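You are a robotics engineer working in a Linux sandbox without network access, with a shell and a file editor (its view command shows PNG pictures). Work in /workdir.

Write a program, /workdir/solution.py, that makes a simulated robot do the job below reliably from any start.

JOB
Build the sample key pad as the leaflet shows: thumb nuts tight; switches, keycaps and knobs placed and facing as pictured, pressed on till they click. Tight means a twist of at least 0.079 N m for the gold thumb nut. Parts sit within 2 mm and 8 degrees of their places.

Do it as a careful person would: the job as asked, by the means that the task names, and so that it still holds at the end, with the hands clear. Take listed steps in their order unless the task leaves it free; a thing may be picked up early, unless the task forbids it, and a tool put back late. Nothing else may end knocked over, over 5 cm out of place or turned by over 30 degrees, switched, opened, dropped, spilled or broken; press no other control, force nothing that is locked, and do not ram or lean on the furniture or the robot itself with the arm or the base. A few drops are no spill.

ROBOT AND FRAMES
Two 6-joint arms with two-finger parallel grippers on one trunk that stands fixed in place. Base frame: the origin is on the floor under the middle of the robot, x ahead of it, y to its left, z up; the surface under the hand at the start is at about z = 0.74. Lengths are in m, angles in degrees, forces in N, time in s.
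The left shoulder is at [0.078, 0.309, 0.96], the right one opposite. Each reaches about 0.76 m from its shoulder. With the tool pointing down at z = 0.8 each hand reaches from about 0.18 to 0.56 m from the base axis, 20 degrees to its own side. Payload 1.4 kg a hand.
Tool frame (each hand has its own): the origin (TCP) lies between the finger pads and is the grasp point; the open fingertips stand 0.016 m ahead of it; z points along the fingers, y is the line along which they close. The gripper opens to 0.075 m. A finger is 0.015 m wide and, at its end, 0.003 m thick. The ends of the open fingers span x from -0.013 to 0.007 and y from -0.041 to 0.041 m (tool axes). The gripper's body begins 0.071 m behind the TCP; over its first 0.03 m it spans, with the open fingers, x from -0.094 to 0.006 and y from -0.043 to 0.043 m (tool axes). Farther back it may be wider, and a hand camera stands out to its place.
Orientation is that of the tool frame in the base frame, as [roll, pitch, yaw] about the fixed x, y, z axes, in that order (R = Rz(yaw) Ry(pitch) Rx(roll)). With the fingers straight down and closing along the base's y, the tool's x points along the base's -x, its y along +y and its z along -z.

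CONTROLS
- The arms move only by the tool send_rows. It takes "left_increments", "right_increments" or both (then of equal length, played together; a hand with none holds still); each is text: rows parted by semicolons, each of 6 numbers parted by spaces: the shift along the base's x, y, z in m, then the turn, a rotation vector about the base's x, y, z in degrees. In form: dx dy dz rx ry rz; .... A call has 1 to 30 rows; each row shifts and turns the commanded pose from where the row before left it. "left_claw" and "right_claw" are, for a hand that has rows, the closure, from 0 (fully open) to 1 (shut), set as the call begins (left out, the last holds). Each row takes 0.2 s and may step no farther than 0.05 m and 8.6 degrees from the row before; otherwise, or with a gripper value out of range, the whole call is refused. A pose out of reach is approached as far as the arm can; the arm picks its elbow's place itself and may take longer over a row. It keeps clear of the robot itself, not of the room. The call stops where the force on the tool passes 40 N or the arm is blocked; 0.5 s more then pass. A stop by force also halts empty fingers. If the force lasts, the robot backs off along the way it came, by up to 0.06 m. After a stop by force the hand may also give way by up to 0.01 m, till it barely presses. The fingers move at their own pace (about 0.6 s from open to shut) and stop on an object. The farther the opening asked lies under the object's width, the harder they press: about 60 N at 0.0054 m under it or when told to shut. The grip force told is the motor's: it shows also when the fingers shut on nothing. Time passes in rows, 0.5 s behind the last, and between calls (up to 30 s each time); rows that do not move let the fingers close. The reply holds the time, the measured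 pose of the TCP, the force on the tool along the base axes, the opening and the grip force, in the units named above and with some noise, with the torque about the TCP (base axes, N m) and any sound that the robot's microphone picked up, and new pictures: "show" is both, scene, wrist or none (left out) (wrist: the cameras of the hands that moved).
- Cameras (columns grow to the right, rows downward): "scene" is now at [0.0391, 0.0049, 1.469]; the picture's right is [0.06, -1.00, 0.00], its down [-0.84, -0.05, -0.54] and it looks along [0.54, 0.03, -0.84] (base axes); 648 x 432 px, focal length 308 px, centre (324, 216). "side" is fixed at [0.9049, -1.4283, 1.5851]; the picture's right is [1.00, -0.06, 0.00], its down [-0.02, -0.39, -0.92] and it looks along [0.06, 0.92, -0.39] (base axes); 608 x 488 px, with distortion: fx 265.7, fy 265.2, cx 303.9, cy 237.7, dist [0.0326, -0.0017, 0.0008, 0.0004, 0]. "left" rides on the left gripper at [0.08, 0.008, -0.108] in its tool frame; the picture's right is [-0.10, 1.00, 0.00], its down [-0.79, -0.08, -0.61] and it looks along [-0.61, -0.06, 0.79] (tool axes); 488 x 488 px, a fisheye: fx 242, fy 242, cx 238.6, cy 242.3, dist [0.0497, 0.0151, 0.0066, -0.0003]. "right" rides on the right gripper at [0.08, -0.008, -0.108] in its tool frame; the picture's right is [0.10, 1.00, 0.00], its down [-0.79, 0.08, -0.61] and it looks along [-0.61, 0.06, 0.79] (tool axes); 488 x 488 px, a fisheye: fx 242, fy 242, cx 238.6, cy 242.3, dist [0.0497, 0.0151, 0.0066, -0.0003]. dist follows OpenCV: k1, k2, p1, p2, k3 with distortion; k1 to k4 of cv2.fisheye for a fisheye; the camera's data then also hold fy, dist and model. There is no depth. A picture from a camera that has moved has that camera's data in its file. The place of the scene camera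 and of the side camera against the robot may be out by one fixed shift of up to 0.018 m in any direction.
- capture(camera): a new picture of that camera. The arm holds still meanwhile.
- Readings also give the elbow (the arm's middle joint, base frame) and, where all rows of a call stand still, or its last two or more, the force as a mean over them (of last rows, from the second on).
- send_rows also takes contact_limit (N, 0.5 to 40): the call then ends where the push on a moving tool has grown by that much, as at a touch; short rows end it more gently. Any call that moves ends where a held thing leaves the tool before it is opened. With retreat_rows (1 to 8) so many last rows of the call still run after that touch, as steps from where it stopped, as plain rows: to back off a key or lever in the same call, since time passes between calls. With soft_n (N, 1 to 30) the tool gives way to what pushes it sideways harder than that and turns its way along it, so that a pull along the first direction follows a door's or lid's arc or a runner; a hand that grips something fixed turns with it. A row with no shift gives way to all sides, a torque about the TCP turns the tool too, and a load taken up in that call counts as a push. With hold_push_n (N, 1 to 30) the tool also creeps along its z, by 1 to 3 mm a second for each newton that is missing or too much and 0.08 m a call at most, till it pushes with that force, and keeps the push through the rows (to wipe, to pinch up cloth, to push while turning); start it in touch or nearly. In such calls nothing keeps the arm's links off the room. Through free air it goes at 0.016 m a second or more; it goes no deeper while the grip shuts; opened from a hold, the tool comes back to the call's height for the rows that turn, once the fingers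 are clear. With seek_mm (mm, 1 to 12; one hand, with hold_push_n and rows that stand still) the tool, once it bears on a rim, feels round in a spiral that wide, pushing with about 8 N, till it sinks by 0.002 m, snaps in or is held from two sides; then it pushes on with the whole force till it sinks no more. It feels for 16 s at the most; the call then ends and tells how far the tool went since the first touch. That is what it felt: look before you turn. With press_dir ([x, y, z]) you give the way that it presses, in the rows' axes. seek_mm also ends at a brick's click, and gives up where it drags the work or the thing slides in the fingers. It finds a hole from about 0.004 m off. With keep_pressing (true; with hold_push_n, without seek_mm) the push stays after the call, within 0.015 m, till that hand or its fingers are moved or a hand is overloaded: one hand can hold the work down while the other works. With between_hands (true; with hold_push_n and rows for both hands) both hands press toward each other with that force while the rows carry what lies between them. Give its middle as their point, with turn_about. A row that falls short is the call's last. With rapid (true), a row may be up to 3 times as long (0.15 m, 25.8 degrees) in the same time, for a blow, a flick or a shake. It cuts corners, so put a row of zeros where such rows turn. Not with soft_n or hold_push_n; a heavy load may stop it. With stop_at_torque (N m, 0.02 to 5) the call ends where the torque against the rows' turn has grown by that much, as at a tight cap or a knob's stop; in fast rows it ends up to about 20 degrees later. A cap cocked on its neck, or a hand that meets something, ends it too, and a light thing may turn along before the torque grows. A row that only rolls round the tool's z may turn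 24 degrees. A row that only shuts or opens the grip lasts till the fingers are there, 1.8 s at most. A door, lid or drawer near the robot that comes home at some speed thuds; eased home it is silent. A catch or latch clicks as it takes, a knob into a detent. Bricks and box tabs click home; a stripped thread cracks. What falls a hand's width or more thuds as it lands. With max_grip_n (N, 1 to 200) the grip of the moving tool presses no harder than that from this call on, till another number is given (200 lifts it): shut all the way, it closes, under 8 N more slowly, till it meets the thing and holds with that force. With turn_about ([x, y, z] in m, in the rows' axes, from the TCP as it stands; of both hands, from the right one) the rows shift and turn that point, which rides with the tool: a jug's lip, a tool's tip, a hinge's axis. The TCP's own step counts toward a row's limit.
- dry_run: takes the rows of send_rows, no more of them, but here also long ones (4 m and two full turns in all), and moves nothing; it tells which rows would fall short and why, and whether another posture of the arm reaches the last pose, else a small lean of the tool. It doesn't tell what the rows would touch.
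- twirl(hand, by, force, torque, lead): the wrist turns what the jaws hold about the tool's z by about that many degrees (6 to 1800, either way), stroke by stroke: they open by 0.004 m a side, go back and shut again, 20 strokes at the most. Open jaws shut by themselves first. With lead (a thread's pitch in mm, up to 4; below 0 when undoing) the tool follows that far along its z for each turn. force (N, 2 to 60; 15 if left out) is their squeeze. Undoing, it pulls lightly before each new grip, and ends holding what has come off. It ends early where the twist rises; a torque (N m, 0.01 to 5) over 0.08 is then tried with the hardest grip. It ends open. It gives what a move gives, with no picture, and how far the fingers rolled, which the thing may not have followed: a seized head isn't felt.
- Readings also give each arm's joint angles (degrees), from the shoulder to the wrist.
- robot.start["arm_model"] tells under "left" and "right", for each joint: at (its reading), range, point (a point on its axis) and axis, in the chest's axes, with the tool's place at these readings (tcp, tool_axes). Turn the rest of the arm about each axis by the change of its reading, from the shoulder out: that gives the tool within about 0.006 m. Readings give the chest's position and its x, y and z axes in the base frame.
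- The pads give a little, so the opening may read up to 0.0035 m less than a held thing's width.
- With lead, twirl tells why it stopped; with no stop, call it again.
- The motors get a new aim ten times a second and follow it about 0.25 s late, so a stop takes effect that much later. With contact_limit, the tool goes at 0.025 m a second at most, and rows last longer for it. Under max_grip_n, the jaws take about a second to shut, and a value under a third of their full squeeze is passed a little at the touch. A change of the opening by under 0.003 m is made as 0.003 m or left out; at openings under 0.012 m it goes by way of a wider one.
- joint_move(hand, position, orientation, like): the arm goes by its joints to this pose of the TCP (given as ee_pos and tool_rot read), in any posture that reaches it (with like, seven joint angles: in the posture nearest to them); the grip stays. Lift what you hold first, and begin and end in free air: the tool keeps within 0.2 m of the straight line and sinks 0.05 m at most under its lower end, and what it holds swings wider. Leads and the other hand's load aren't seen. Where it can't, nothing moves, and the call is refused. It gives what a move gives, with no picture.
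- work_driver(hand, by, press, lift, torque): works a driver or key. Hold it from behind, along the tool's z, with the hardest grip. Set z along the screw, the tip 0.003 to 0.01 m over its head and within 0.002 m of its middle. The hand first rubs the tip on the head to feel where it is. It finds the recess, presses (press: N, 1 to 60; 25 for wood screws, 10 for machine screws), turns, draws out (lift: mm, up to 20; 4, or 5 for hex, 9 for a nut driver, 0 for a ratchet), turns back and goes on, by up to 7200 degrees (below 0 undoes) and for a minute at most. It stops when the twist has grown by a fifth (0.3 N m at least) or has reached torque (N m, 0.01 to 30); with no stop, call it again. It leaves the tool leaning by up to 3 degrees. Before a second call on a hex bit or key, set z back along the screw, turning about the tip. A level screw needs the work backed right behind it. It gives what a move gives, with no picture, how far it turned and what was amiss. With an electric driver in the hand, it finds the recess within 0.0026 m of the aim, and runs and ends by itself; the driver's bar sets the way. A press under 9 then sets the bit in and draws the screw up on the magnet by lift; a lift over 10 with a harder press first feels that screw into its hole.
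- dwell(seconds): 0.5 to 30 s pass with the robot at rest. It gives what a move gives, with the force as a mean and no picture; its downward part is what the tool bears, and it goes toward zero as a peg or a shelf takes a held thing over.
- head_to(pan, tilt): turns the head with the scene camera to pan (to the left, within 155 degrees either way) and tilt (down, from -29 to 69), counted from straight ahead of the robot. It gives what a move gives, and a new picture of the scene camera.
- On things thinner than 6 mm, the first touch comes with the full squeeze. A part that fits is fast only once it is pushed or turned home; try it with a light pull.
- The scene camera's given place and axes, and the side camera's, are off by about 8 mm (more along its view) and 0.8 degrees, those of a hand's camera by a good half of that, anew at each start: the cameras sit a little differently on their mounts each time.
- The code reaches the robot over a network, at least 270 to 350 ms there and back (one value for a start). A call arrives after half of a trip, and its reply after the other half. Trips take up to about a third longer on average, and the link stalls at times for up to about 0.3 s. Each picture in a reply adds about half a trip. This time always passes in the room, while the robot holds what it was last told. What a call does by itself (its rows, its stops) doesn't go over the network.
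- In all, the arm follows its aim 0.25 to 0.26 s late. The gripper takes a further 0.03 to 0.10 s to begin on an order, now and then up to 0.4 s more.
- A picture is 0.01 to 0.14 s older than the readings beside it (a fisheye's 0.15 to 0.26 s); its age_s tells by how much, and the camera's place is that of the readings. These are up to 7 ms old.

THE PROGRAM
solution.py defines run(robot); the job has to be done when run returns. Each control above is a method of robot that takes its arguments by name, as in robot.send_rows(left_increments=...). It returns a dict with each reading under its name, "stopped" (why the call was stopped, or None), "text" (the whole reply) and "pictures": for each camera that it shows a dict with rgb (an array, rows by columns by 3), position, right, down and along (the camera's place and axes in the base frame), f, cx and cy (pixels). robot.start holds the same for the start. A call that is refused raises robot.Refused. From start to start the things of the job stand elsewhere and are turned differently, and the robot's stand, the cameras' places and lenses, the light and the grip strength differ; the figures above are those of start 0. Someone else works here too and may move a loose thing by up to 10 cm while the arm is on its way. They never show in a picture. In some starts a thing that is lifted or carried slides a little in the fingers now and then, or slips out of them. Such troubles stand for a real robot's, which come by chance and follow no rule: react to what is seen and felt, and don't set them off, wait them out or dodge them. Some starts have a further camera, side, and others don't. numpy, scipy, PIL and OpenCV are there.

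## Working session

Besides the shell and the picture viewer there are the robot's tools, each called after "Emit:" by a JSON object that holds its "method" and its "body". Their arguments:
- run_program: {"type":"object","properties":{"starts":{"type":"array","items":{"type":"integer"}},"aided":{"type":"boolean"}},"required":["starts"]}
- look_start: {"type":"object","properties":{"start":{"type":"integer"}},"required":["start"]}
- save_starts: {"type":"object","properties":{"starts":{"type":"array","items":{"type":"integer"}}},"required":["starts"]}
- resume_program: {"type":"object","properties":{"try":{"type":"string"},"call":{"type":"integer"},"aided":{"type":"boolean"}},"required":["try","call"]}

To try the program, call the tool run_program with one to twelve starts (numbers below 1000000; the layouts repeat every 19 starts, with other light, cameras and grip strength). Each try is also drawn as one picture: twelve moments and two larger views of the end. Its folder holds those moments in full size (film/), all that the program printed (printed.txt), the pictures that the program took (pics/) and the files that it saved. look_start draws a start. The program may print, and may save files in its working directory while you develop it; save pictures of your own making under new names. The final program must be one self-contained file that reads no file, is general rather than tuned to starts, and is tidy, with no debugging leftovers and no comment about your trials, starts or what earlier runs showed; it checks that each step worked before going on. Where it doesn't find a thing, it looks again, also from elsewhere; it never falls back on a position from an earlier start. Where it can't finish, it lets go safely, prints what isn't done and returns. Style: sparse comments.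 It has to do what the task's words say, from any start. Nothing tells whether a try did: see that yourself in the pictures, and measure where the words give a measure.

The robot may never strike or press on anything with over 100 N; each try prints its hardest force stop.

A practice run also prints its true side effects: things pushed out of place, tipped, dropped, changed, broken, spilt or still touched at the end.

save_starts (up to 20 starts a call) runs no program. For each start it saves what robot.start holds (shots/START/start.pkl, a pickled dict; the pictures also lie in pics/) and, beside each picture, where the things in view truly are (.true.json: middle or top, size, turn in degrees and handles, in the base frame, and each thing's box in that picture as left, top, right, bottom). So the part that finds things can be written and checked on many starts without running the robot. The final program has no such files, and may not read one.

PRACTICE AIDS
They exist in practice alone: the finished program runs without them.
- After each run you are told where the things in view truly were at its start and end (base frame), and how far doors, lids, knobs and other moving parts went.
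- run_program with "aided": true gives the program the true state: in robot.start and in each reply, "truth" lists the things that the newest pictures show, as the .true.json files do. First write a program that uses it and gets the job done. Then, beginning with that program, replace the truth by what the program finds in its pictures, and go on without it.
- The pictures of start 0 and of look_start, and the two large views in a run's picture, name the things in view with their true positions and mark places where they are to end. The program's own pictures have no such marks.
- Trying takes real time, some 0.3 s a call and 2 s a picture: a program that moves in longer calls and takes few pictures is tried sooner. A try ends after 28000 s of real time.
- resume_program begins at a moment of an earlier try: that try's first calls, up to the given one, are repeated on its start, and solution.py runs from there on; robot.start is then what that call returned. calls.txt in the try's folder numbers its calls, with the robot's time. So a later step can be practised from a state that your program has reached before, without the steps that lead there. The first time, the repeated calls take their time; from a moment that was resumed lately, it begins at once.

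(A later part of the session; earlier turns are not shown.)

```bash
cd /workdir; cat src/c_view.py src/f_things.py
```

```text
# ---------------------------------------------------------------- pictures

GAMMA = 1.5


def spread(shift, tilt, yaw=None, height=None):
    """Standard deviations of a pose: mm, and degrees."""
    return np.r_[np.array([shift, shift, shift if height is None else height]) * MM,
                 np.radians([tilt, tilt, tilt if yaw is None else yaw])]


class Fit:
    def __init__(self, T, info=np.zeros((6, 6)), quality=0., count=0):
        self.T, self.info, self.quality, self.count = T, info, quality, count


@lru_cache(2)
def softened(view):
    """The picture for finding edges in: its light evened out and its faint colours strengthened."""
    rgb = view.rgb * np.float32(view.gain / 130)
    rgb += 1.2 * cv2.GaussianBlur(rgb - rgb.mean(2, keepdims=True), (0, 0), .6)
    return cv2.GaussianBlur(rgb.clip(0) ** GAMMA, (0, 0), .6)


@lru_cache(2)
def slopes(view, blur):
    g = cv2.GaussianBlur(view.rgb * np.float32(view.gain), (0, 0), blur) * (blur / 8)
    return cv2.Sobel(g, cv2.CV_32F, 1, 0), cv2.Sobel(g, cv2.CV_32F, 0, 1)


@lru_cache(2)
def smoothed(view):
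    return cv2.GaussianBlur(np.float32(view.rgb), (0, 0), .6) + 4


def haze(rgb):
    """The variance of the blur (square pixels), by how much more blur flattens the strongest edges."""
    fine, coarse = (np.hypot(*np.gradient(cv2.GaussianBlur(rgb.mean(2, np.float32), (0, 0), blur)))[100:420, 100:390]
                    for blur in (.85, 2.1))
    strong = coarse > np.percentile(coarse, 98.5)
    gain = max(np.percentile(fine[strong] / coarse[strong], 80), 1.2) ** 2
    return (2.1 ** 2 - .85 ** 2 * gain) / (gain - 1)


def unclipped(rgb):
    """An overexposed picture dimmed, with the bench's colour carried on into what is cut off; any other as it is."""
    near, cut = rgb[20:260, 60:430].reshape(-1, 3), rgb >= 250
    bench = near[(near.argmax(1) == 1) & (near[:, 1] > 190) & (near[:, 1] < 250)]
    if (near[:, 1] >= 250).mean() < .12 or len(bench) < 300:
        return np.ascontiguousarray(rgb)
    hue = np.median(bench / bench[:, 1:2], 0)
    level = np.where(cut, 255 / hue.min(), rgb / hue).min(2, keepdims=True)
    return (np.maximum(rgb, cut * level * hue) * hue.min() ** 2).astype(np.uint8)


class View:
    """A picture of a hand camera. Poses here are in the camera's frame."""

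    def __init__(self, picture):
        rgb = unclipped(picture['rgb'])
        sharpen = np.clip(1.3 * (haze(rgb) - .5), 0, 1.3)
        self.rgb = cv2.addWeighted(rgb, 1 + sharpen, cv2.GaussianBlur(rgb, (0, 0), 1), -sharpen, 0)
        self.f = np.array([picture['f'], picture.get('fy', picture['f'])])
        self.centre = np.array([picture['cx'], picture['cy']])
        self.dist = np.asarray(picture.get('dist', np.zeros(4)))
        axes = np.array([picture[k] for k in ('right', 'down', 'along')]).T
        self.told = pose(picture['position'], Rotation.from_matrix(axes).as_matrix())
        self.size = np.array(self.rgb.shape[1::-1])
        self.gain = 130 / max(np.median(self.rgb[20:200, 120:370, 1]), 30)

    @property
    def eye(self):
        return self.arm.camera(self.q)

    def stretch(self, t):
        k, t2 = self.dist, t * t
        return t * (1 + t2 * (k[0] + t2 * (k[1] + t2 * (k[2] + t2 * k[3]))))

    def project(self, X):
        r = np.maximum(np.hypot(X[..., 0], X[..., 1]), 1e-12)
        return self.centre + self.f * X[..., :2] * (self.stretch(np.arctan2(r, X[..., 2])) / r)[..., None]

    def rays(self, uv):
        p = (np.asarray(uv, float) - self.centre) / self.f
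        angles = np.linspace(0, 1.4, 500)
        t = np.interp(np.linalg.norm(p, axis=-1), self.stretch(angles), angles)[..., None]
        return np.concatenate([unit(p) * np.sin(t), np.cos(t)], -1)

    def inside(self, uv, margin=4):
        return ((uv > margin) & (uv < self.size - 1 - margin)).all(-1) & \
            (np.linalg.norm((uv - self.centre) / self.f, axis=-1) < 1.12)

    def sample(self, image, uv, how=cv2.INTER_LINEAR):
        uv = uv.astype(np.float32)
        return cv2.remap(image, uv[..., 0], uv[..., 1], how, borderMode=cv2.BORDER_REPLICATE)

    def visible(self, shape, T, blockers):
        eye = unit(inv(T)[:3, 3] - shape.points)
        a, b = (eye * shape.face1).sum(1), (eye * shape.face2).sum(1)
        i = np.flatnonzero(np.where(shape.smooth, a * b < 0, np.maximum(a, b) > .08))
        i = i[self.inside(self.project(carry(T, shape.points[i])))]
        i = i[~hidden(blockers, carry(T, shape.points[i]), .7 * MM)]
        return i[~hidden(moved(shape.solids, T), carry(T, shape.points[i]), -.1 * MM)]

    def outline(self, shape, T, i):
        """Pixels, edge normals and the pixels' derivatives by the pose."""
        P = shape.points[i]
        moves = [shape.along[i]] + [np.broadcast_to(e, P.shape) for e in np.eye(3)] + \
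            [np.cross(e, P) for e in np.eye(3)]
        uv = self.project(carry(T, P))
        d = (self.project(carry(T, P + 1e-5 * np.array(moves))) - uv) / 1e-5
        return uv, unit(d[0])[:, ::-1] * [-1, 1], d[1:].transpose(1, 2, 0)

    def nearest_edges(self, uv, normal, reach):
        steps = np.arange(-reach - 1, reach + 1.01, .5)
        line = uv[:, None] + steps[:, None] * normal[:, None]
        side = (normal[:, ::-1] * [-1, 1])[:, None]
        profile = sum(self.sample(softened(self), line + k * side, cv2.INTER_CUBIC) for k in (-1, 0, 1)) / 3
        slope = np.linalg.norm(profile[:, 2:] - profile[:, :-2], axis=2)
        strength = slope[:, 1:-1] * 130 / GAMMA / (profile[:, 2:-2].max(2).clip(0) + .1) ** (1 - 1 / GAMMA)
        peak = (slope[:, 1:-1] >= slope[:, :-2]) & (slope[:, 1:-1] > slope[:, 2:])
        score = peak * np.minimum(strength, 25) * np.exp(-.5 * (steps[2:-2] / (.6 * reach)) ** 2)
        row, j = np.arange(len(uv)), score.argmax(1)
        a, b, c = (slope[row, j + k] for k in range(3))
        weight = peak[row, j] * np.clip((strength[row, j] - 3) / 10, 0, 1)
        return steps[j + 2] + (.25 * (a - c) / np.minimum(a - 2 * b + c, -1e-9)).clip(-.3, .3), weight

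    def refine(self, shape, T, prior, sigma, blockers, reaches=(3, 2, 1.5, 1.5)):
        stiff = np.diag(1 / sigma ** 2)
        for k, reach in enumerate(reaches):
            if k % 2 == 0:
                i = self.visible(shape, T, blockers)
            if len(i) < 12:
                return Fit(T)
            uv, normal, J = self.outline(shape, T, i)
            J = np.einsum('na,nak->nk', normal, J)
            gap, sure = self.nearest_edges(uv, normal, reach)
            d, off = np.zeros(6), offset(prior, T)
            for _ in range(4):
                w = sure / (1 + ((gap - J @ d) / (.3 * reach)) ** 2) ** 2 / .4 ** 2
                info = (J.T * w) @ J
                d = np.linalg.solve(info + stiff, (J.T * w) @ gap - stiff @ off)
            T = nudge(T, d)
        hits = sure * np.exp(-.5 * ((gap - J @ d) / .5) ** 2)
        return Fit(T, info, float(hits.mean()), len(i))

    def guesses(self, shape, T, sigma, blockers, keep):
        """The poses about T whose edges best fall on the picture's."""
        i = self.visible(shape, T, blockers)
        if len(i) < 12:
            return []
        rng = np.random.default_rng(0)
        uv, normal, J = self.outline(shape, T, rng.permutation(i)[:120])
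        normal = normal.astype(np.float32)
        J = (J * sigma).astype(np.float32)
        swing = np.sqrt((J ** 2).sum(1).mean(0))
        best = np.zeros((1, 6))
        for blur, jitter in ((2., np.ones(6) * 1.2), (2., 2.5 / swing), (1., 1.2 / swing), (1., .7 / swing)):
            jitter = np.minimum(jitter, 1.2 if len(best) == 1 else .6)
            count = 1200 if len(best) == 1 else 20
            d = np.vstack([best, np.repeat(best, count, 0) + rng.normal(size=(len(best) * count, 6)) * jitter])
            at = uv + (J.reshape(-1, 6) @ d.T.astype(np.float32)).T.reshape(len(d), -1, 2)
            gx, gy = (self.sample(g, at, cv2.INTER_NEAREST) for g in slopes(self, blur))
            across = gx * normal[:, :1] + gy * normal[:, 1:]
            score = np.sqrt(np.einsum('abc,abc->ab', across, across)).clip(0, 12).mean(1)
            best = d[np.argsort(-score + .03 * (d ** 2).sum(1))[:30]]
        apart = []
        for d in best:
            if all(np.linalg.norm((d - e) * swing) > 1.5 for e in apart):
                apart.append(d)
        return [nudge(T, d * sigma) for d in apart[:keep]]

    def locate(self, shape, T, sigma, blockers, keep=3):
        """The best fit of the shape near T, which is known to within sigma."""
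        starts = [T] + self.guesses(shape, T, sigma, blockers, keep)
        fits = [self.refine(shape, S, T, sigma, blockers) for S in starts]
        return max(fits, key=lambda f: f.quality - .004 * ((offset(T, f.T) / sigma) ** 2).sum())


# ---------------------------------------------------------------- the parts

ARROW = np.array([[0, -3.4], [1, 0], [0, 3.4]])
SYMBOLS = dict(white=[ARROW * [-4.5, 1] + [x, 0] for x in (0, 4.3)], green=[ARROW * [6.8, 1] - [2.9, 0]],
               orange=[square(2.5, 6.8, x) for x in (-1.95, 1.95)],
               grey=[ARROW * [5.9, 1] - [3.6, 0], square(2, 6.8, 2.7)])
SWITCHES, CAPS = ('red', 'brown', 'blue', 'yellow'), ('white', 'green', 'orange', 'grey')
FACE = np.stack(np.meshgrid(*[np.linspace(-5.5, 5.5, 23)] * 2), -1)
PATCH = np.array(list(product(np.arange(-17, 17.1, 1.1), repeat=2))) * MM
# In mm: the heights of its middle, of the fingertips on it and of its top, and its width where it is gripped.
# In degrees: the turn between grips, and the tilts at which it can lie. In N: its weight.
Kind = namedtuple('Kind', 'middle tips top width period rests weight')
KINDS = dict(base=Kind(7, 2.5, DECK, 50, 180, [0], 5.7), board=Kind(5, 2.2, BOARD_THICK, 12, 90, [0], .3),
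             plate=Kind(3, .5, PLATE_THICK, 46, 180, [0], .6), nut=Kind(7.5, .8, 13.8, 13.5, 15, [0, 90, 180], 0),
             switch=Kind(7.5, 5.5, 10.8, 15.4, 90, [0, 76, 90, 145], 0),
             cap=Kind(5.5, .8, 10.5, 18, 90, [0, 90, 180], 0), knob=Kind(8, .8, 16, 18, 15, [0, 90, 180], 0))
GRIP_SPOTS = dict(base=(0, -20, 20), board=SHAFTS, plate=(0, -20, 20, -40, 40))
LEANING, TILTS = 10, (22, 45, 70, 92, 115, 140, 160, 180)


def upright(T, z=TABLE):
    return pose([T[0, 3], T[1, 3], z], rz(yaw_of(T)))


def colours(view, T, points):
    """The picture's colours at points of a thing (mm), and whether the hand leaves each in sight."""
    X = carry(T, np.asarray(points, float) * MM)
    uv = view.project(X)
    shown = view.inside(uv) & ~hidden(view.hand, X, MM)
    return view.sample(smoothed(view), uv[:, None])[:, 0], shown


def patch(view, middle):
    """A grid of points across the line of sight about this one, their tints, and whether each is in sight."""
    across = unit(np.cross(middle, [0, 1, 0]))
    X = middle + PATCH @ [across, np.cross(unit(middle), across)]
    c, shown = colours(view, np.eye(4), X / MM)
    return X, tint(c / bench_colour(view)), shown


def label_side(view, T):
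    """Above zero if the base's white label shows where this pose has it, below if it shows opposite."""
    spots = np.array([[x, -22, DECK] for x in range(-72, -25, 4)])
    (a, seen_a), (b, seen_b) = (colours(view, T, spots * [s, s, 1]) for s in (1, -1))
    white = [np.median(c[s, 2] / c[s, 0]) > .6 if s.sum() > 2 else None for c, s in ((a, seen_a), (b, seen_b))]
    return sum(sign * (2 * w - 1) for sign, w in zip((1, -1), white) if w is not None)


def symbol(colour):
    image = np.zeros((89, 89), np.float32)
    for outline in SYMBOLS[colour]:
        cv2.fillConvexPoly(image, (outline * 8 + 44).round().astype(np.int32), -1 if colour == 'white' else 1)
    return cv2.GaussianBlur(image, (0, 0), 5)[::4, ::4].ravel()


class Thing:
    """A part. T is where it lies (None if unknown or in a hand), on a floor; seat is its place on the base, once fitted."""

    def __init__(self, kind, colour=None):
        self.kind, self.colour, self.name = kind, colour, (colour + ' ' if colour else '') + kind
        self.shape, self.spec, self.long = SHAPES[kind], KINDS[kind], kind in LENGTHS
        self.corners, self.middle = self.shape.corners(), self.spec.middle * MM * UP
        self.outline = self.shape.points[::7 if self.long else 12]
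        self.opening = (self.spec.width + (16 if self.spec.width > 20 else 12)) * MM
        self.symmetry = 180 if colour == 'orange' else dict(switch=90, nut=1, knob=1).get(kind, 360)
        self.T = self.mark = self.seat = None
        self.floor, self.missed, self.decoys, self.stops = TABLE, [], [], []

    @property
    def place(self):
        return carry(self.T, self.middle)

    @property
    def foot(self):
        return np.r_[self.place[:2], self.floor]

    @property
    def tipped(self):
        return not self.long and tilt_of(self.T) > LEANING

    def rests(self, T):
        self.T = T
        if self.kind in ('board', 'plate') or self.tipped or self.floor > TABLE:
            self.mark = Landmark(T, LOOSE)
        else:
            self.mark = Landmark(upright(T), FLAT if self.long else STANDING)

    def misses(self, P):
        """How often the hand has had trouble with it in this pose."""
        return sum(close(P, M, 8, 10) for M in self.missed)

    def rest(self, tilt):
        """The tilt at which it comes to lie if let go at this one."""
        return min(self.spec.rests, key=lambda rest: abs(rest - tilt))

    def lying(self, point, R):
        """The pose with this turn in which it lies at the point."""
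        return pose(point - [*(R @ self.middle)[:2], (self.corners @ R[2]).min()], R)

    def aligned(self, T, like):
        """Of the poses in which it looks the same as at T, the one nearest to like."""
        return T @ pose(R=rz(-round(yaw_of(inv(like) @ T) / self.symmetry) * self.symmetry))

    def seen(self, view, fit, floor=None):
        """Its pose by a fit. A picture hardly tells how far off a small part is, but that lies on its floor."""
        if self.T is not None and self.T[:3, 2] @ (view.eye @ fit.T)[:3, 2] > .9:
            fit.T = self.aligned(fit.T, inv(view.eye) @ self.T)
        T = view.eye @ fit.T
        ray = unit(carry(T, self.middle) - view.eye[:3, 3])
        low = (floor or self.floor) - carry(T, self.corners)[:, 2].min()
        return T if self.long else pose(ray * low * ray[2] / (ray[2] ** 2 + .06)) @ T

    def regions(self, view, T):
        """The tints that show on its body, on a switch's foot and stem, and round about it."""
        X, tints, shown = patch(view, carry(T, self.middle))
        solids = moved(self.shape.solids, T)
        core, exact, grown, wide = (depths(solids, X, grow * MM) for grow in (-.7, 0, 1, 3.5))
        body = int(self.kind == 'switch')
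        masks = [core[k] < np.delete(grown, k, 0).min(0, initial=9) for k in (body, 0)]
        masks += [exact.argmin(0) > 1, (grown.min(0) > 9) & (wide.min(0) < 9)]
        own = masks[0] | masks[1]
        return [tints[mask & shown] for mask in masks] if shown[own].sum() > .5 * own.sum() else None

    def centred(self, view, point):
        """The place on the floor under the middle of what shows near the point in its colour, or black."""
        eye = view.eye
        for _ in range(2):
            X, tints, shown = patch(view, carry(inv(eye), point + self.middle))
            own = (unlike(tints, self.colour) < 10) | is_black(tints) & (self.kind == 'switch')
            own &= shown & (np.hypot(*PATCH.T) < .014)
            if own.any():
                ray = eye[:3, :3] @ X[own].mean(0)
                point = eye[:3, 3] + ray * (point[2] + self.middle[2] - eye[2, 3]) / ray[2] - self.middle
        return point

    def judge(self, view, fit):
        """How well a fit bears out this small part. Turns a keycap's fit the way its symbol points."""
        regions = self.regions(view, fit.T)
        if regions is None or fit.count < 20:
            return 0
        body, foot, stem, around = regions
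        if self.kind == 'switch' and self.T is not None and tilt_of(self.T) > 120:  # it may show only its black foot
            body = np.vstack([body] + [TINTS[self.colour]] * 8)
        if len(body) < 8:
            return 0
        alike = (unlike(around, self.colour) < 9) & (np.hypot(*(around - np.median(body, 0))[:, 1:].T) < .05)
        score = fit.quality + .05 - .5 * (unlike(body, self.colour) > 10).mean() - .5 * alike.sum() / (len(alike) + 1)
        tilt = tilt_of(view.eye @ fit.T)
        score -= .04 * (tilt > LEANING) + np.clip(.01 * (abs(tilt - self.rest(tilt)) - 8), 0, .06)
        if self.kind == 'switch':
            black = is_black(foot) & (unlike(foot, self.colour) > 10)
            contrast = 1 - 3 * is_black(around).sum() / (len(around) + 1) * (self.floor == TABLE)
            score += .1 * min(1, black.sum() / 100) * contrast - .4 * (~black).sum() / (len(foot) + 20)
            pale = np.hypot(*(stem[:, 1:] - NEUTRAL).T) < .75 * np.median(np.hypot(*(body[:, 1:] - NEUTRAL).T))
            return score + .2 * (pale.sum() + 2) / (len(stem) + 4) - .1
        toward = unit(inv(fit.T)[:3, 3])[2]
        if abs(toward) < .42:
            return score - .04
        face = np.dstack([FACE, np.full((23, 23), self.spec.top * (toward > 0))]).reshape(-1, 3)
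        c, shown = colours(view, fit.T, face * ([1, 1, 1] if self.kind == 'cap' else [.7, .7, 1]))
        if shown.mean() < .8:
            return 0
        light = np.log(c[:, 2] + 6)
        if toward < 0:  # the socket in its underside shows dark
            light = np.log(c.sum(1))
            return score + np.clip(np.median(light) - light[np.hypot(*face[:, :2].T) < 2.1].mean() - .2, -.2, .05)
        if self.kind != 'cap':
            return score + .1 - min(.5, 2.5 * light[shown].std())
        turns = [np.rot90(np.arange(23 * 23).reshape(23, 23), -k).ravel() for k in range(4)]
        match = [np.corrcoef(light[shown], symbol(self.colour)[i][shown])[0, 1]
                 for i in turns[:2 if self.colour == 'orange' else 4]]
        fit.T = fit.T @ pose(R=rz(90 * np.argmax(match) * (tilt <= LEANING)))
        return score + .8 * (np.nan_to_num(max(match)) - .8)

    def identify(self, view, point, tilts):
        """The score and the fit of this small part near the point, however it is turned."""
        fits, eye = [], inv(view.eye)
        point = self.centred(view, point) if any(tilts) else point
        for tilt in tilts:
            sigma = spread(3, 8) if tilt else spread(3, .3, 8, 1.5)
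            for yaw in range(0, 360, 20) if tilt % 180 else range(0, self.spec.period, 23):
                T = eye @ self.lying(point, rz(yaw) @ ry(tilt))
                fit = view.locate(self.shape, T, sigma, view.hand, 1 if tilt else 2)
                if (tilt_of(view.eye @ fit.T) > LEANING) == bool(tilt) or not fits:
                    fits.append((self.judge(view, fit), fit))
        return max(fits, key=lambda f: f[0])

    def grips(self, T):
        """The tool poses, in its own frame, in which to grip it when it lies at T; each with a cost."""
        tipped = not self.long and tilt_of(T) > LEANING
        middle, level = self.middle if self.long else .0075 * UP, np.eye(4)
        if tipped:
            place = carry(T, self.middle)
            middle = (place - carry(T, self.corners).min(0)) * UP
            level = inv(T) @ pose(place - middle, rz(yaw_of(T @ pose(R=rz(90))) - 90))
        spots, wide = GRIP_SPOTS.get(self.kind, [0]), self.spec.width > 20
        for x, heading, pitch, roll in product(spots, range(0, 360, 180 if tipped else self.spec.period),
                                               (0, 15, 30, 42, 49, 53, -15, -30), (0, -7, 7) if wide else [0]):
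            for twist in (0, -15, 15, -30, 30) if self.kind in ('switch', 'cap') and pitch > 40 and not tipped else [0]:
                R = facing(heading + twist, pitch, roll)
                low = (self.spec.tips if self.long or not (pitch or tipped) else .8) * MM
                low -= min(R[2, 0] * corner for corner in (4.5 * MM, -7.3 * MM))
                tip = middle + [x * MM, 0, 0] + R[:, 2] * (low - middle[2]) / R[2, 2]
                cost = .3 * abs(pitch) + 4 * max(0, pitch - 44) + .5 * abs(x - spots[0]) + 4 * abs(roll) + abs(twist)
                yield cost, level @ pose(tip - R @ TIP, R)

    def squared(self, G):
        """The grip G once the shutting fingers have turned the part square to them."""
        across = G[:3, 1]
        askew = np.cross(across, np.sign(across) * (np.arange(3) == np.abs(across).argmax())) * (self.spec.period == 90)
        R = turn(unit(askew) * np.arcsin(np.linalg.norm(askew)))
        return pose(self.middle - R @ self.middle, R) @ G

    def raised(self, P, height):
        """The tool pose P, drawn back off it."""
        return pose(height * (self.T[:3, 2] if self.long else UP)) @ P
```

```bash
cd /workdir; cat src/g_bench.py
```

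```text
# ---------------------------------------------------------------- finding things

SURVEY = [(.40, .32, .91, 0, 0, 0), (.52, .38, .91, 0, 15, 0), (.56, .22, .91, -10, 25, 0),
          (.50, .04, .90, -80, 0, 20), (.36, -.02, .89, -80, 0, 0), (.38, .12, .89, -10, 0, -10)]
GOOD, FAIR = .62, .5


def hand_points(width):
    """Points on the fingers, on the gripper's body and on its camera, in the tool frame."""
    rings = ((16, -5.3, 2.7), (8, -11.4, 4.2), (0, -17.4, 5.6), (-11, -25.6, 7.6), (-20, -29, 11),
             (-30, -32.7, 14.8), (-40, -45, 18.4), (-50, -58, 22))
    fingers = [(x, side * (width / MM / 2 + out), z) for z, far, thick in rings
               for x in np.linspace(far, 6.5, 5 if z > -35 else 7) for out in (0, thick) for side in (-1, 1)]
    body = list(product(range(-94, 10, 17), range(-45, 46, 15), [-71]))
    return np.array(fingers + body + list(product((45, 65, 85), (-25, 0, 25), (-95, -125)))) * MM


class Bench:
    """What is known of the bench, and the looking and moving about that tell it."""

    def __init__(self, robot):
        self.arms, self.ready = [Arm(robot, 'left'), Arm(robot, 'right')], []
        self.calibration = Calibration(self.arms)
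        self.base, self.board, self.plate = self.long = [Thing(kind) for kind in LENGTHS]
        self.small = [Thing('cap', c) for c in CAPS] + [Thing('switch', c) for c in SWITCHES] + \
            [Thing(*kind) for kind in (('nut', 'gold'), ('knob', 'silver')) * 2]
        self.tops = np.where(GRID[..., 0] < .18, .13, .08).astype(np.float32)

    def lying_about(self, but=None):
        return [t for t in self.long + self.small if t.T is not None and t is not but]

    def solids(self, view, things):
        return [s for t in things for s in moved(t.shape.solids, inv(view.eye) @ t.T)]

    def heights(self, but=None):
        """How high things stand over each cell: the parts as known, all else as carved out of the pictures."""
        for thing in self.lying_about():
            if not thing.long or abs(thing.T[2, 3] - TABLE) < .004 and tilt_of(thing.T) < 3:
                self.tops[footprint(carry(thing.T, thing.corners), .008 if thing.long else .011)] = 0
        parts = np.zeros_like(self.tops)
        bodies = [carry(t.T, s[2]) for t in self.lying_about(but) for s in t.shape.solids]
        for V in sorted(bodies, key=lambda V: V[:, 2].max()):
            cv2.fillConvexPoly(parts, grid_hull(V), max(V[:, 2].max() - TABLE, .002))
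        own = but is not None and but.T is not None and footprint(carry(but.T, but.corners), .004)
        return np.maximum(parts, np.where(own, np.float32(0), self.tops))

    def travel(self, arm, T, claw=None):
        """Up, across and down to T, no higher than what is on the way calls for. The other arm makes room."""
        self.park(self.arms[arm is self.arms[0]])
        self.cross(arm, T, claw)

    def cross(self, arm, T, claw=None):
        tops = TABLE + cv2.dilate(self.heights(), disc(.01))
        points = hand_points(max(arm.width, claw or 0))
        if arm.held:
            points = np.vstack([points, carry(arm.hold, arm.held.outline)])
        for attempt in range(3):
            now, way = arm.tool(), [T]
            if np.hypot(*(T - now)[:2, 3]) > .015 or np.linalg.norm(offset(now, T)[3:]) > .15:
                for level in TABLE + np.arange(.04, .2, .012):
                    a, b = arm.above(now, level), arm.above(T, level)
                    start = arm.solve(a, arm.q)
                    X = np.array([carry(arm.tool(q), points) for q in arm.path(arm.q if start is None else start, b, .03)])
                    if (X[..., 2] - tops[cells(X)]).min() > .012:
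                        break
                way = [S for S, end in ((a, now), (b, T)) if not close(S, end, 2, 1)] + way
            try:
                return arm.go(*way, step=.04 / (1 + attempt), claw=claw)
            except Stuck:
                if attempt == 2 or not arm.stopped or arm.dropped():
                    raise

    def park(self, arm):
        T = pose([.26, arm.sign * .42, .97], facing(arm.sign * 20))
        if np.linalg.norm((arm.tool() - T)[:3, 3]) > .04:
            self.cross(arm, T)

    def tour(self, arm):
        views = []
        for x, y, z, heading, pitch, roll in SURVEY:
            T = pose([x, y * arm.sign, z], facing(heading * arm.sign, pitch, roll * arm.sign))
            if arm.reaches(T) is not None:
                self.travel(arm, T, None if arm.held else OPEN)
                views.append(arm.steady_snap())
        return views

    def look(self, arm, point, swing=0, lean=0, height=.23):
        """A list with a picture of the point, or none if the arm has no such view of it."""
        T = arm.viewpoint(point, swing, lean, height)
        if T is None:
            return []
        self.travel(arm, T, None if arm.held else OPEN)
        return [arm.steady_snap()]

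    def spot_long(self, view, thing):
        """The best fit of a long part anywhere in the picture, or None."""
        bare = thing is self.base and self.board.seat is None
        kinds = LENGTHS if thing is self.base and not bare else [thing.kind]
        poses = [T for T in Plan(view).long_parts(*kinds) if not bare or label_side(view, T) >= 0]
        for rolls in ([0], [-30, -15, 15, 30])[:2 - (thing is self.base)]:
            fits = [view.locate(thing.shape, T @ pose(R=rx(roll)), spread(4, 5, 3, 4 if len(kinds) == 1 else 10), view.hand)
                    for T in poses for roll in rolls]
            fits = [f for f in fits if f.quality > (GOOD if len(kinds) == 1 else FAIR)
                    and (not bare or label_side(view, f.T) > 0)]
            if fits:
                return max(fits, key=lambda f: f.quality)
        return None

    def spot_small(self, views, things, least=GOOD, reach=.38, tipped=False, area=None, floor=TABLE):
        """Look for these small parts at the spots of their colours, nearest first.

        In a thorough search, a part that was taken to lie at a spot yields it to a better match.
        """
        spots, tried, fixed = [], [], []
        for view in views:
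            masked = self.solids(view, [t for t in self.long if t.T is not None and floor == TABLE])
            plan = Plan(view, floor - TABLE + 7 * MM, masked)
            spots += [(np.linalg.norm([*xy, floor] - plan.eye[:3, 3]), strength, view, colour, np.r_[xy, floor])
                      for colour in {t.colour for t in things}
                      for strength, xy in plan.blobs(colour, least < GOOD or floor > TABLE, tipped and colour in SWITCHES)
                      if area is None or area[cells(xy)]]
        if floor > TABLE:
            fixed = [t.seat[:3, 3] for t in self.small if t.seat is not None] + [[x * MM, MARKS * MM, 0] for x in KEYS]
            fixed = list(carry(self.base.T, fixed))
        for far, _, view, colour, point in sorted(spots, key=lambda s: s[0] - .3 * s[1]):
            thing = next((t for t in things if t.colour == colour and t.T is None), None)
            if thing is None or far > reach or sum(c == colour and apart(p, point) < .012 for c, p in tried) > 1:
                continue
            known = [t for t in self.small + things if t.T is not None]
            rivals = [t for t in known if least == FAIR and t.colour != colour and apart(t.place, point) < .012]
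            others = fixed + [t.place for t in known if t not in rivals]
            if any(apart(p, point) < .01 for p in others + thing.decoys) or len(tried) > (12 if tipped else 150):
                continue
            tried.append((colour, point))
            thing.floor = floor
            score, fit = thing.identify(view, point, (0, *TILTS) if tipped else [0])
            T = thing.seen(view, fit)
            if score > least and all(apart(p, carry(T, thing.middle)) > .012 for p in others) and \
                    all(score > t.identify(view, t.foot, (0, *TILTS) if t.tipped else [0])[0] + .05 for t in rivals):
                thing.rests(T)
                for rival in rivals:
                    rival.T = None

    def recalibrate(self, rounds=2, scale=12):
        self.calibration.solve(rounds, scale)
        for thing in self.lying_about():
            thing.T = thing.mark.T

    def calibrate(self, views, gate):
        """Find the long parts in the pictures and fit the arms' errors to them. One off by the gate has been moved."""
        things, seen = [t for t in self.long if t.seat is None], set()
        for view in views:
            for thing in things:
                fit = self.spot_long(view, thing)
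                if fit:
                    if thing.T is None or not close(thing.T, view.eye @ fit.T, gate, 15):
                        thing.rests(view.eye @ fit.T)
                    self.calibration.add(view, thing.mark, fit)
                    seen.add((view, thing))
        for scale in (1e4, 300):
            self.recalibrate(2, scale)
        for sigma in (spread(4, 1.5), spread(2, .7)):
            for view, thing in product(views, things):
                if thing.T is not None and (view, thing) not in seen:
                    fit = view.locate(thing.shape, inv(view.eye) @ thing.T, sigma, view.hand)
                    if fit.quality > GOOD and fit.count > 100:
                        self.calibration.add(view, thing.mark, fit)
                        seen.add((view, thing))
            self.recalibrate(3)

    def survey(self, views):
        """Find the small parts in the pictures, fit the arms' errors to them too, and map what else stands about."""
        seen = set()
        for sigma in (spread(4, .5, 5, 2), spread(2, .3, 4, 1)):
            self.spot_small(views, [t for t in self.small if t.T is None and t.seat is None])
            for view, thing in product(views, self.lying_about()):
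                if not thing.long and (view, thing) not in seen and np.linalg.norm(thing.place - view.eye[:3, 3]) < .3:
                    fit = view.locate(thing.shape, inv(view.eye) @ thing.T, sigma, view.hand, 2)
                    if fit.quality > .55 and fit.count > 60:
                        self.calibration.add(view, thing.mark, fit)
                        seen.add((view, thing))
            self.recalibrate(3)
        self.map(views)

    def map(self, views):
        for view in views:
            Plan(view).carve(self.tops, self.solids(view, self.lying_about()))

    def hunt(self, thing, views):
        """Look more closely at the patches of a long part's colour till it is found. Returns the new pictures."""
        extra, tried = [], []
        patches = [(c, v.arm) for v in views for c in Plan(v).patches(thing.kind) if 250 < len(c) < 3500]
        for patch, arm in sorted(patches, key=lambda p: abs(len(p[0]) - 2100)):
            point = np.r_[patch.mean(0), TABLE]
            if sum(apart(point, p) < .06 for p in tried) < 2 and len(tried) < 8:
                tried.append(point)
                extra += self.look(arm, point, (0, -60)[len(tried) % 2], height=.26)
                if extra and self.spot_long(extra[-1], thing):
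                    break
        return extra

    def get_bearings(self, arm):
        """Look over this arm's side of the bench and calibrate the arm on what lies there."""
        views = self.tour(arm)
        arm.find_fingers(views)
        for thing in self.long:
            if thing.T is None and thing.seat is None and not any(self.spot_long(v, thing) for v in views):
                views += self.hunt(thing, views)
        self.calibrate(views, 55)
        looks = [(self.plate, -80, 0), (self.plate, 30, 25), (self.board, 60, 0), (self.board, -50, 20),
                 (self.base, 70, 15), (self.base, 0, -10), (self.base, -70, 0), (self.base, -30, 25)]
        near = [v for thing, swing, lean in looks if thing.T is not None and apart(thing.place, arm.pivots[0]) < .66
                for v in self.look(arm, thing.place, swing, lean, .19)]
        self.calibrate(near, 30)
        arm.find_fingers(views + near)
        self.survey(views + near)
        self.ready.append(arm)

    def spot(self, views, thing, thorough, area=None, floor=TABLE):
        """Whether a thing that was lost shows in these pictures."""
        self.map(views)
        for view in views:
            fit = thing.long and self.spot_long(view, thing)
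            if fit:
                thing.rests(view.eye @ fit.T)
        for least, tipped in product((GOOD, FAIR)[:1 + thorough], (False, True)):
            if thing.T is None and not thing.long:
                self.spot_small(views, [thing], least, .4, tipped, area, floor)
                if thing.T is not None and not self.second_look(thing):
                    thing.decoys.append(thing.place)
                    thing.T = None
        return thing.T is not None

    def second_look(self, thing):
        """Whether the small part shows at the same place from other sides, as a picture of one would not."""
        arm, point = self.spotter(thing.place), thing.foot
        for swing in (45, -45, 100, -100):
            for view in self.look(arm, point, swing, 0, .21):
                score, fit = thing.identify(view, point, TILTS if thing.tipped else [0])
                if score > .52 and apart(carry(thing.seen(view, fit), thing.middle), point) < .012:
                    return True
        return False

    def census(self, views, area):
        """Take note of the small parts that show in the area but were not known to lie there."""
        self.map(views)
        loose = [t for t in self.small if t.seat is None]
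        strangers = list({t.name: Thing(t.kind, t.colour) for t in loose}.values())
        for tipped in (False, True):
            self.spot_small(views, strangers, .55, tipped=tipped, area=area)
        for new in strangers:
            if new.T is not None:
                alike = [t for t in loose if t.name == new.name]
                min(alike, key=lambda t: 0 if t.T is None else apart(t.place, new.place)).rests(new.T)

    def spotter(self, point):
        return min(self.ready, key=lambda arm: apart(arm.pivots[0], point) - bool(arm.held))

    def search(self, thing, last=None):
        """Find a thing: near where it was last, else anywhere on the bench or on the pad, and again from other sides."""
        thing.T, thing.decoys = None, thing.decoys[-3:]
        arms = [arm for arm in self.ready if arm.held] or self.ready
        if last is not None:
            arm = self.spotter(last)
            for swing, height in ((0, .22), (70, .26), (-70, .26)):
                if self.spot(self.look(arm, last, swing, 0, height), thing, False):
                    return
        for arm in arms:
            views = self.tour(arm)
            if self.spot(views + (self.hunt(thing, views) if thing.long else []), thing, False):
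                return
        if self.plate.seat is not None and self.base.T is not None and not thing.long:
            top = carry(self.base.T, PLATE_TOP * MM * UP)
            views = [v for swing in (60, -60) for v in self.look(self.spotter(top), top, swing, 0, .2)]
            if self.spot(views, thing, True, footprint(carry(self.base.T, self.base.corners), 0), top[2]):
                return
        for arm, x in product(arms, (.3, .47, .64)):
            views = [v for y in (.44, .26, .08) for v in self.look(arm, np.array([x, y * arm.sign, TABLE]), 60 - 200 * y)]
            if self.spot(views, thing, True):
                return
        thing.decoys = []
        raise Stuck('cannot find the ' + thing.name)

    def see(self, view, thing, sigma):
        """A fit of the thing near where it is believed to be."""
        near = [t for t in self.lying_about(thing) if t.long or apart(t.place, thing.place) < .12]
        if thing.tipped or thing in (self.board, self.plate):
            sigma = np.r_[[sigma[0]] * 3, [sigma[5]] * 3]
        return view.locate(thing.shape, inv(view.eye) @ thing.T, sigma, view.hand + self.solids(view, near))

    def confirm(self, arm, thing):
        """Look at the thing under the hand till a picture bears out the one before. Returns whether it is there."""
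        for misses in range(4):
            view = arm.snap()
            fit = self.see(view, thing, spread(4, .4, 3 if thing.long else 6, 1.5))
            score = fit.quality
            if not thing.long:
                score = thing.judge(view, fit)
                for tilts in ([0], TILTS)[:misses]:
                    if score < .55:
                        score, fit = max((score, fit), thing.identify(view, thing.foot, tilts), key=lambda f: f[0])
            if score > .5 - .04 * misses:
                T = thing.seen(view, fit)
                if close(thing.T, T, 4, 6):
                    if not close(thing.mark.T, T, 7, 8):
                        thing.rests(T)
                    self.calibration.add(view, thing.mark, fit)
                    self.recalibrate(1)
                    thing.T = thing.seen(view, fit)
                    return True
                thing.T = T
        return False
```

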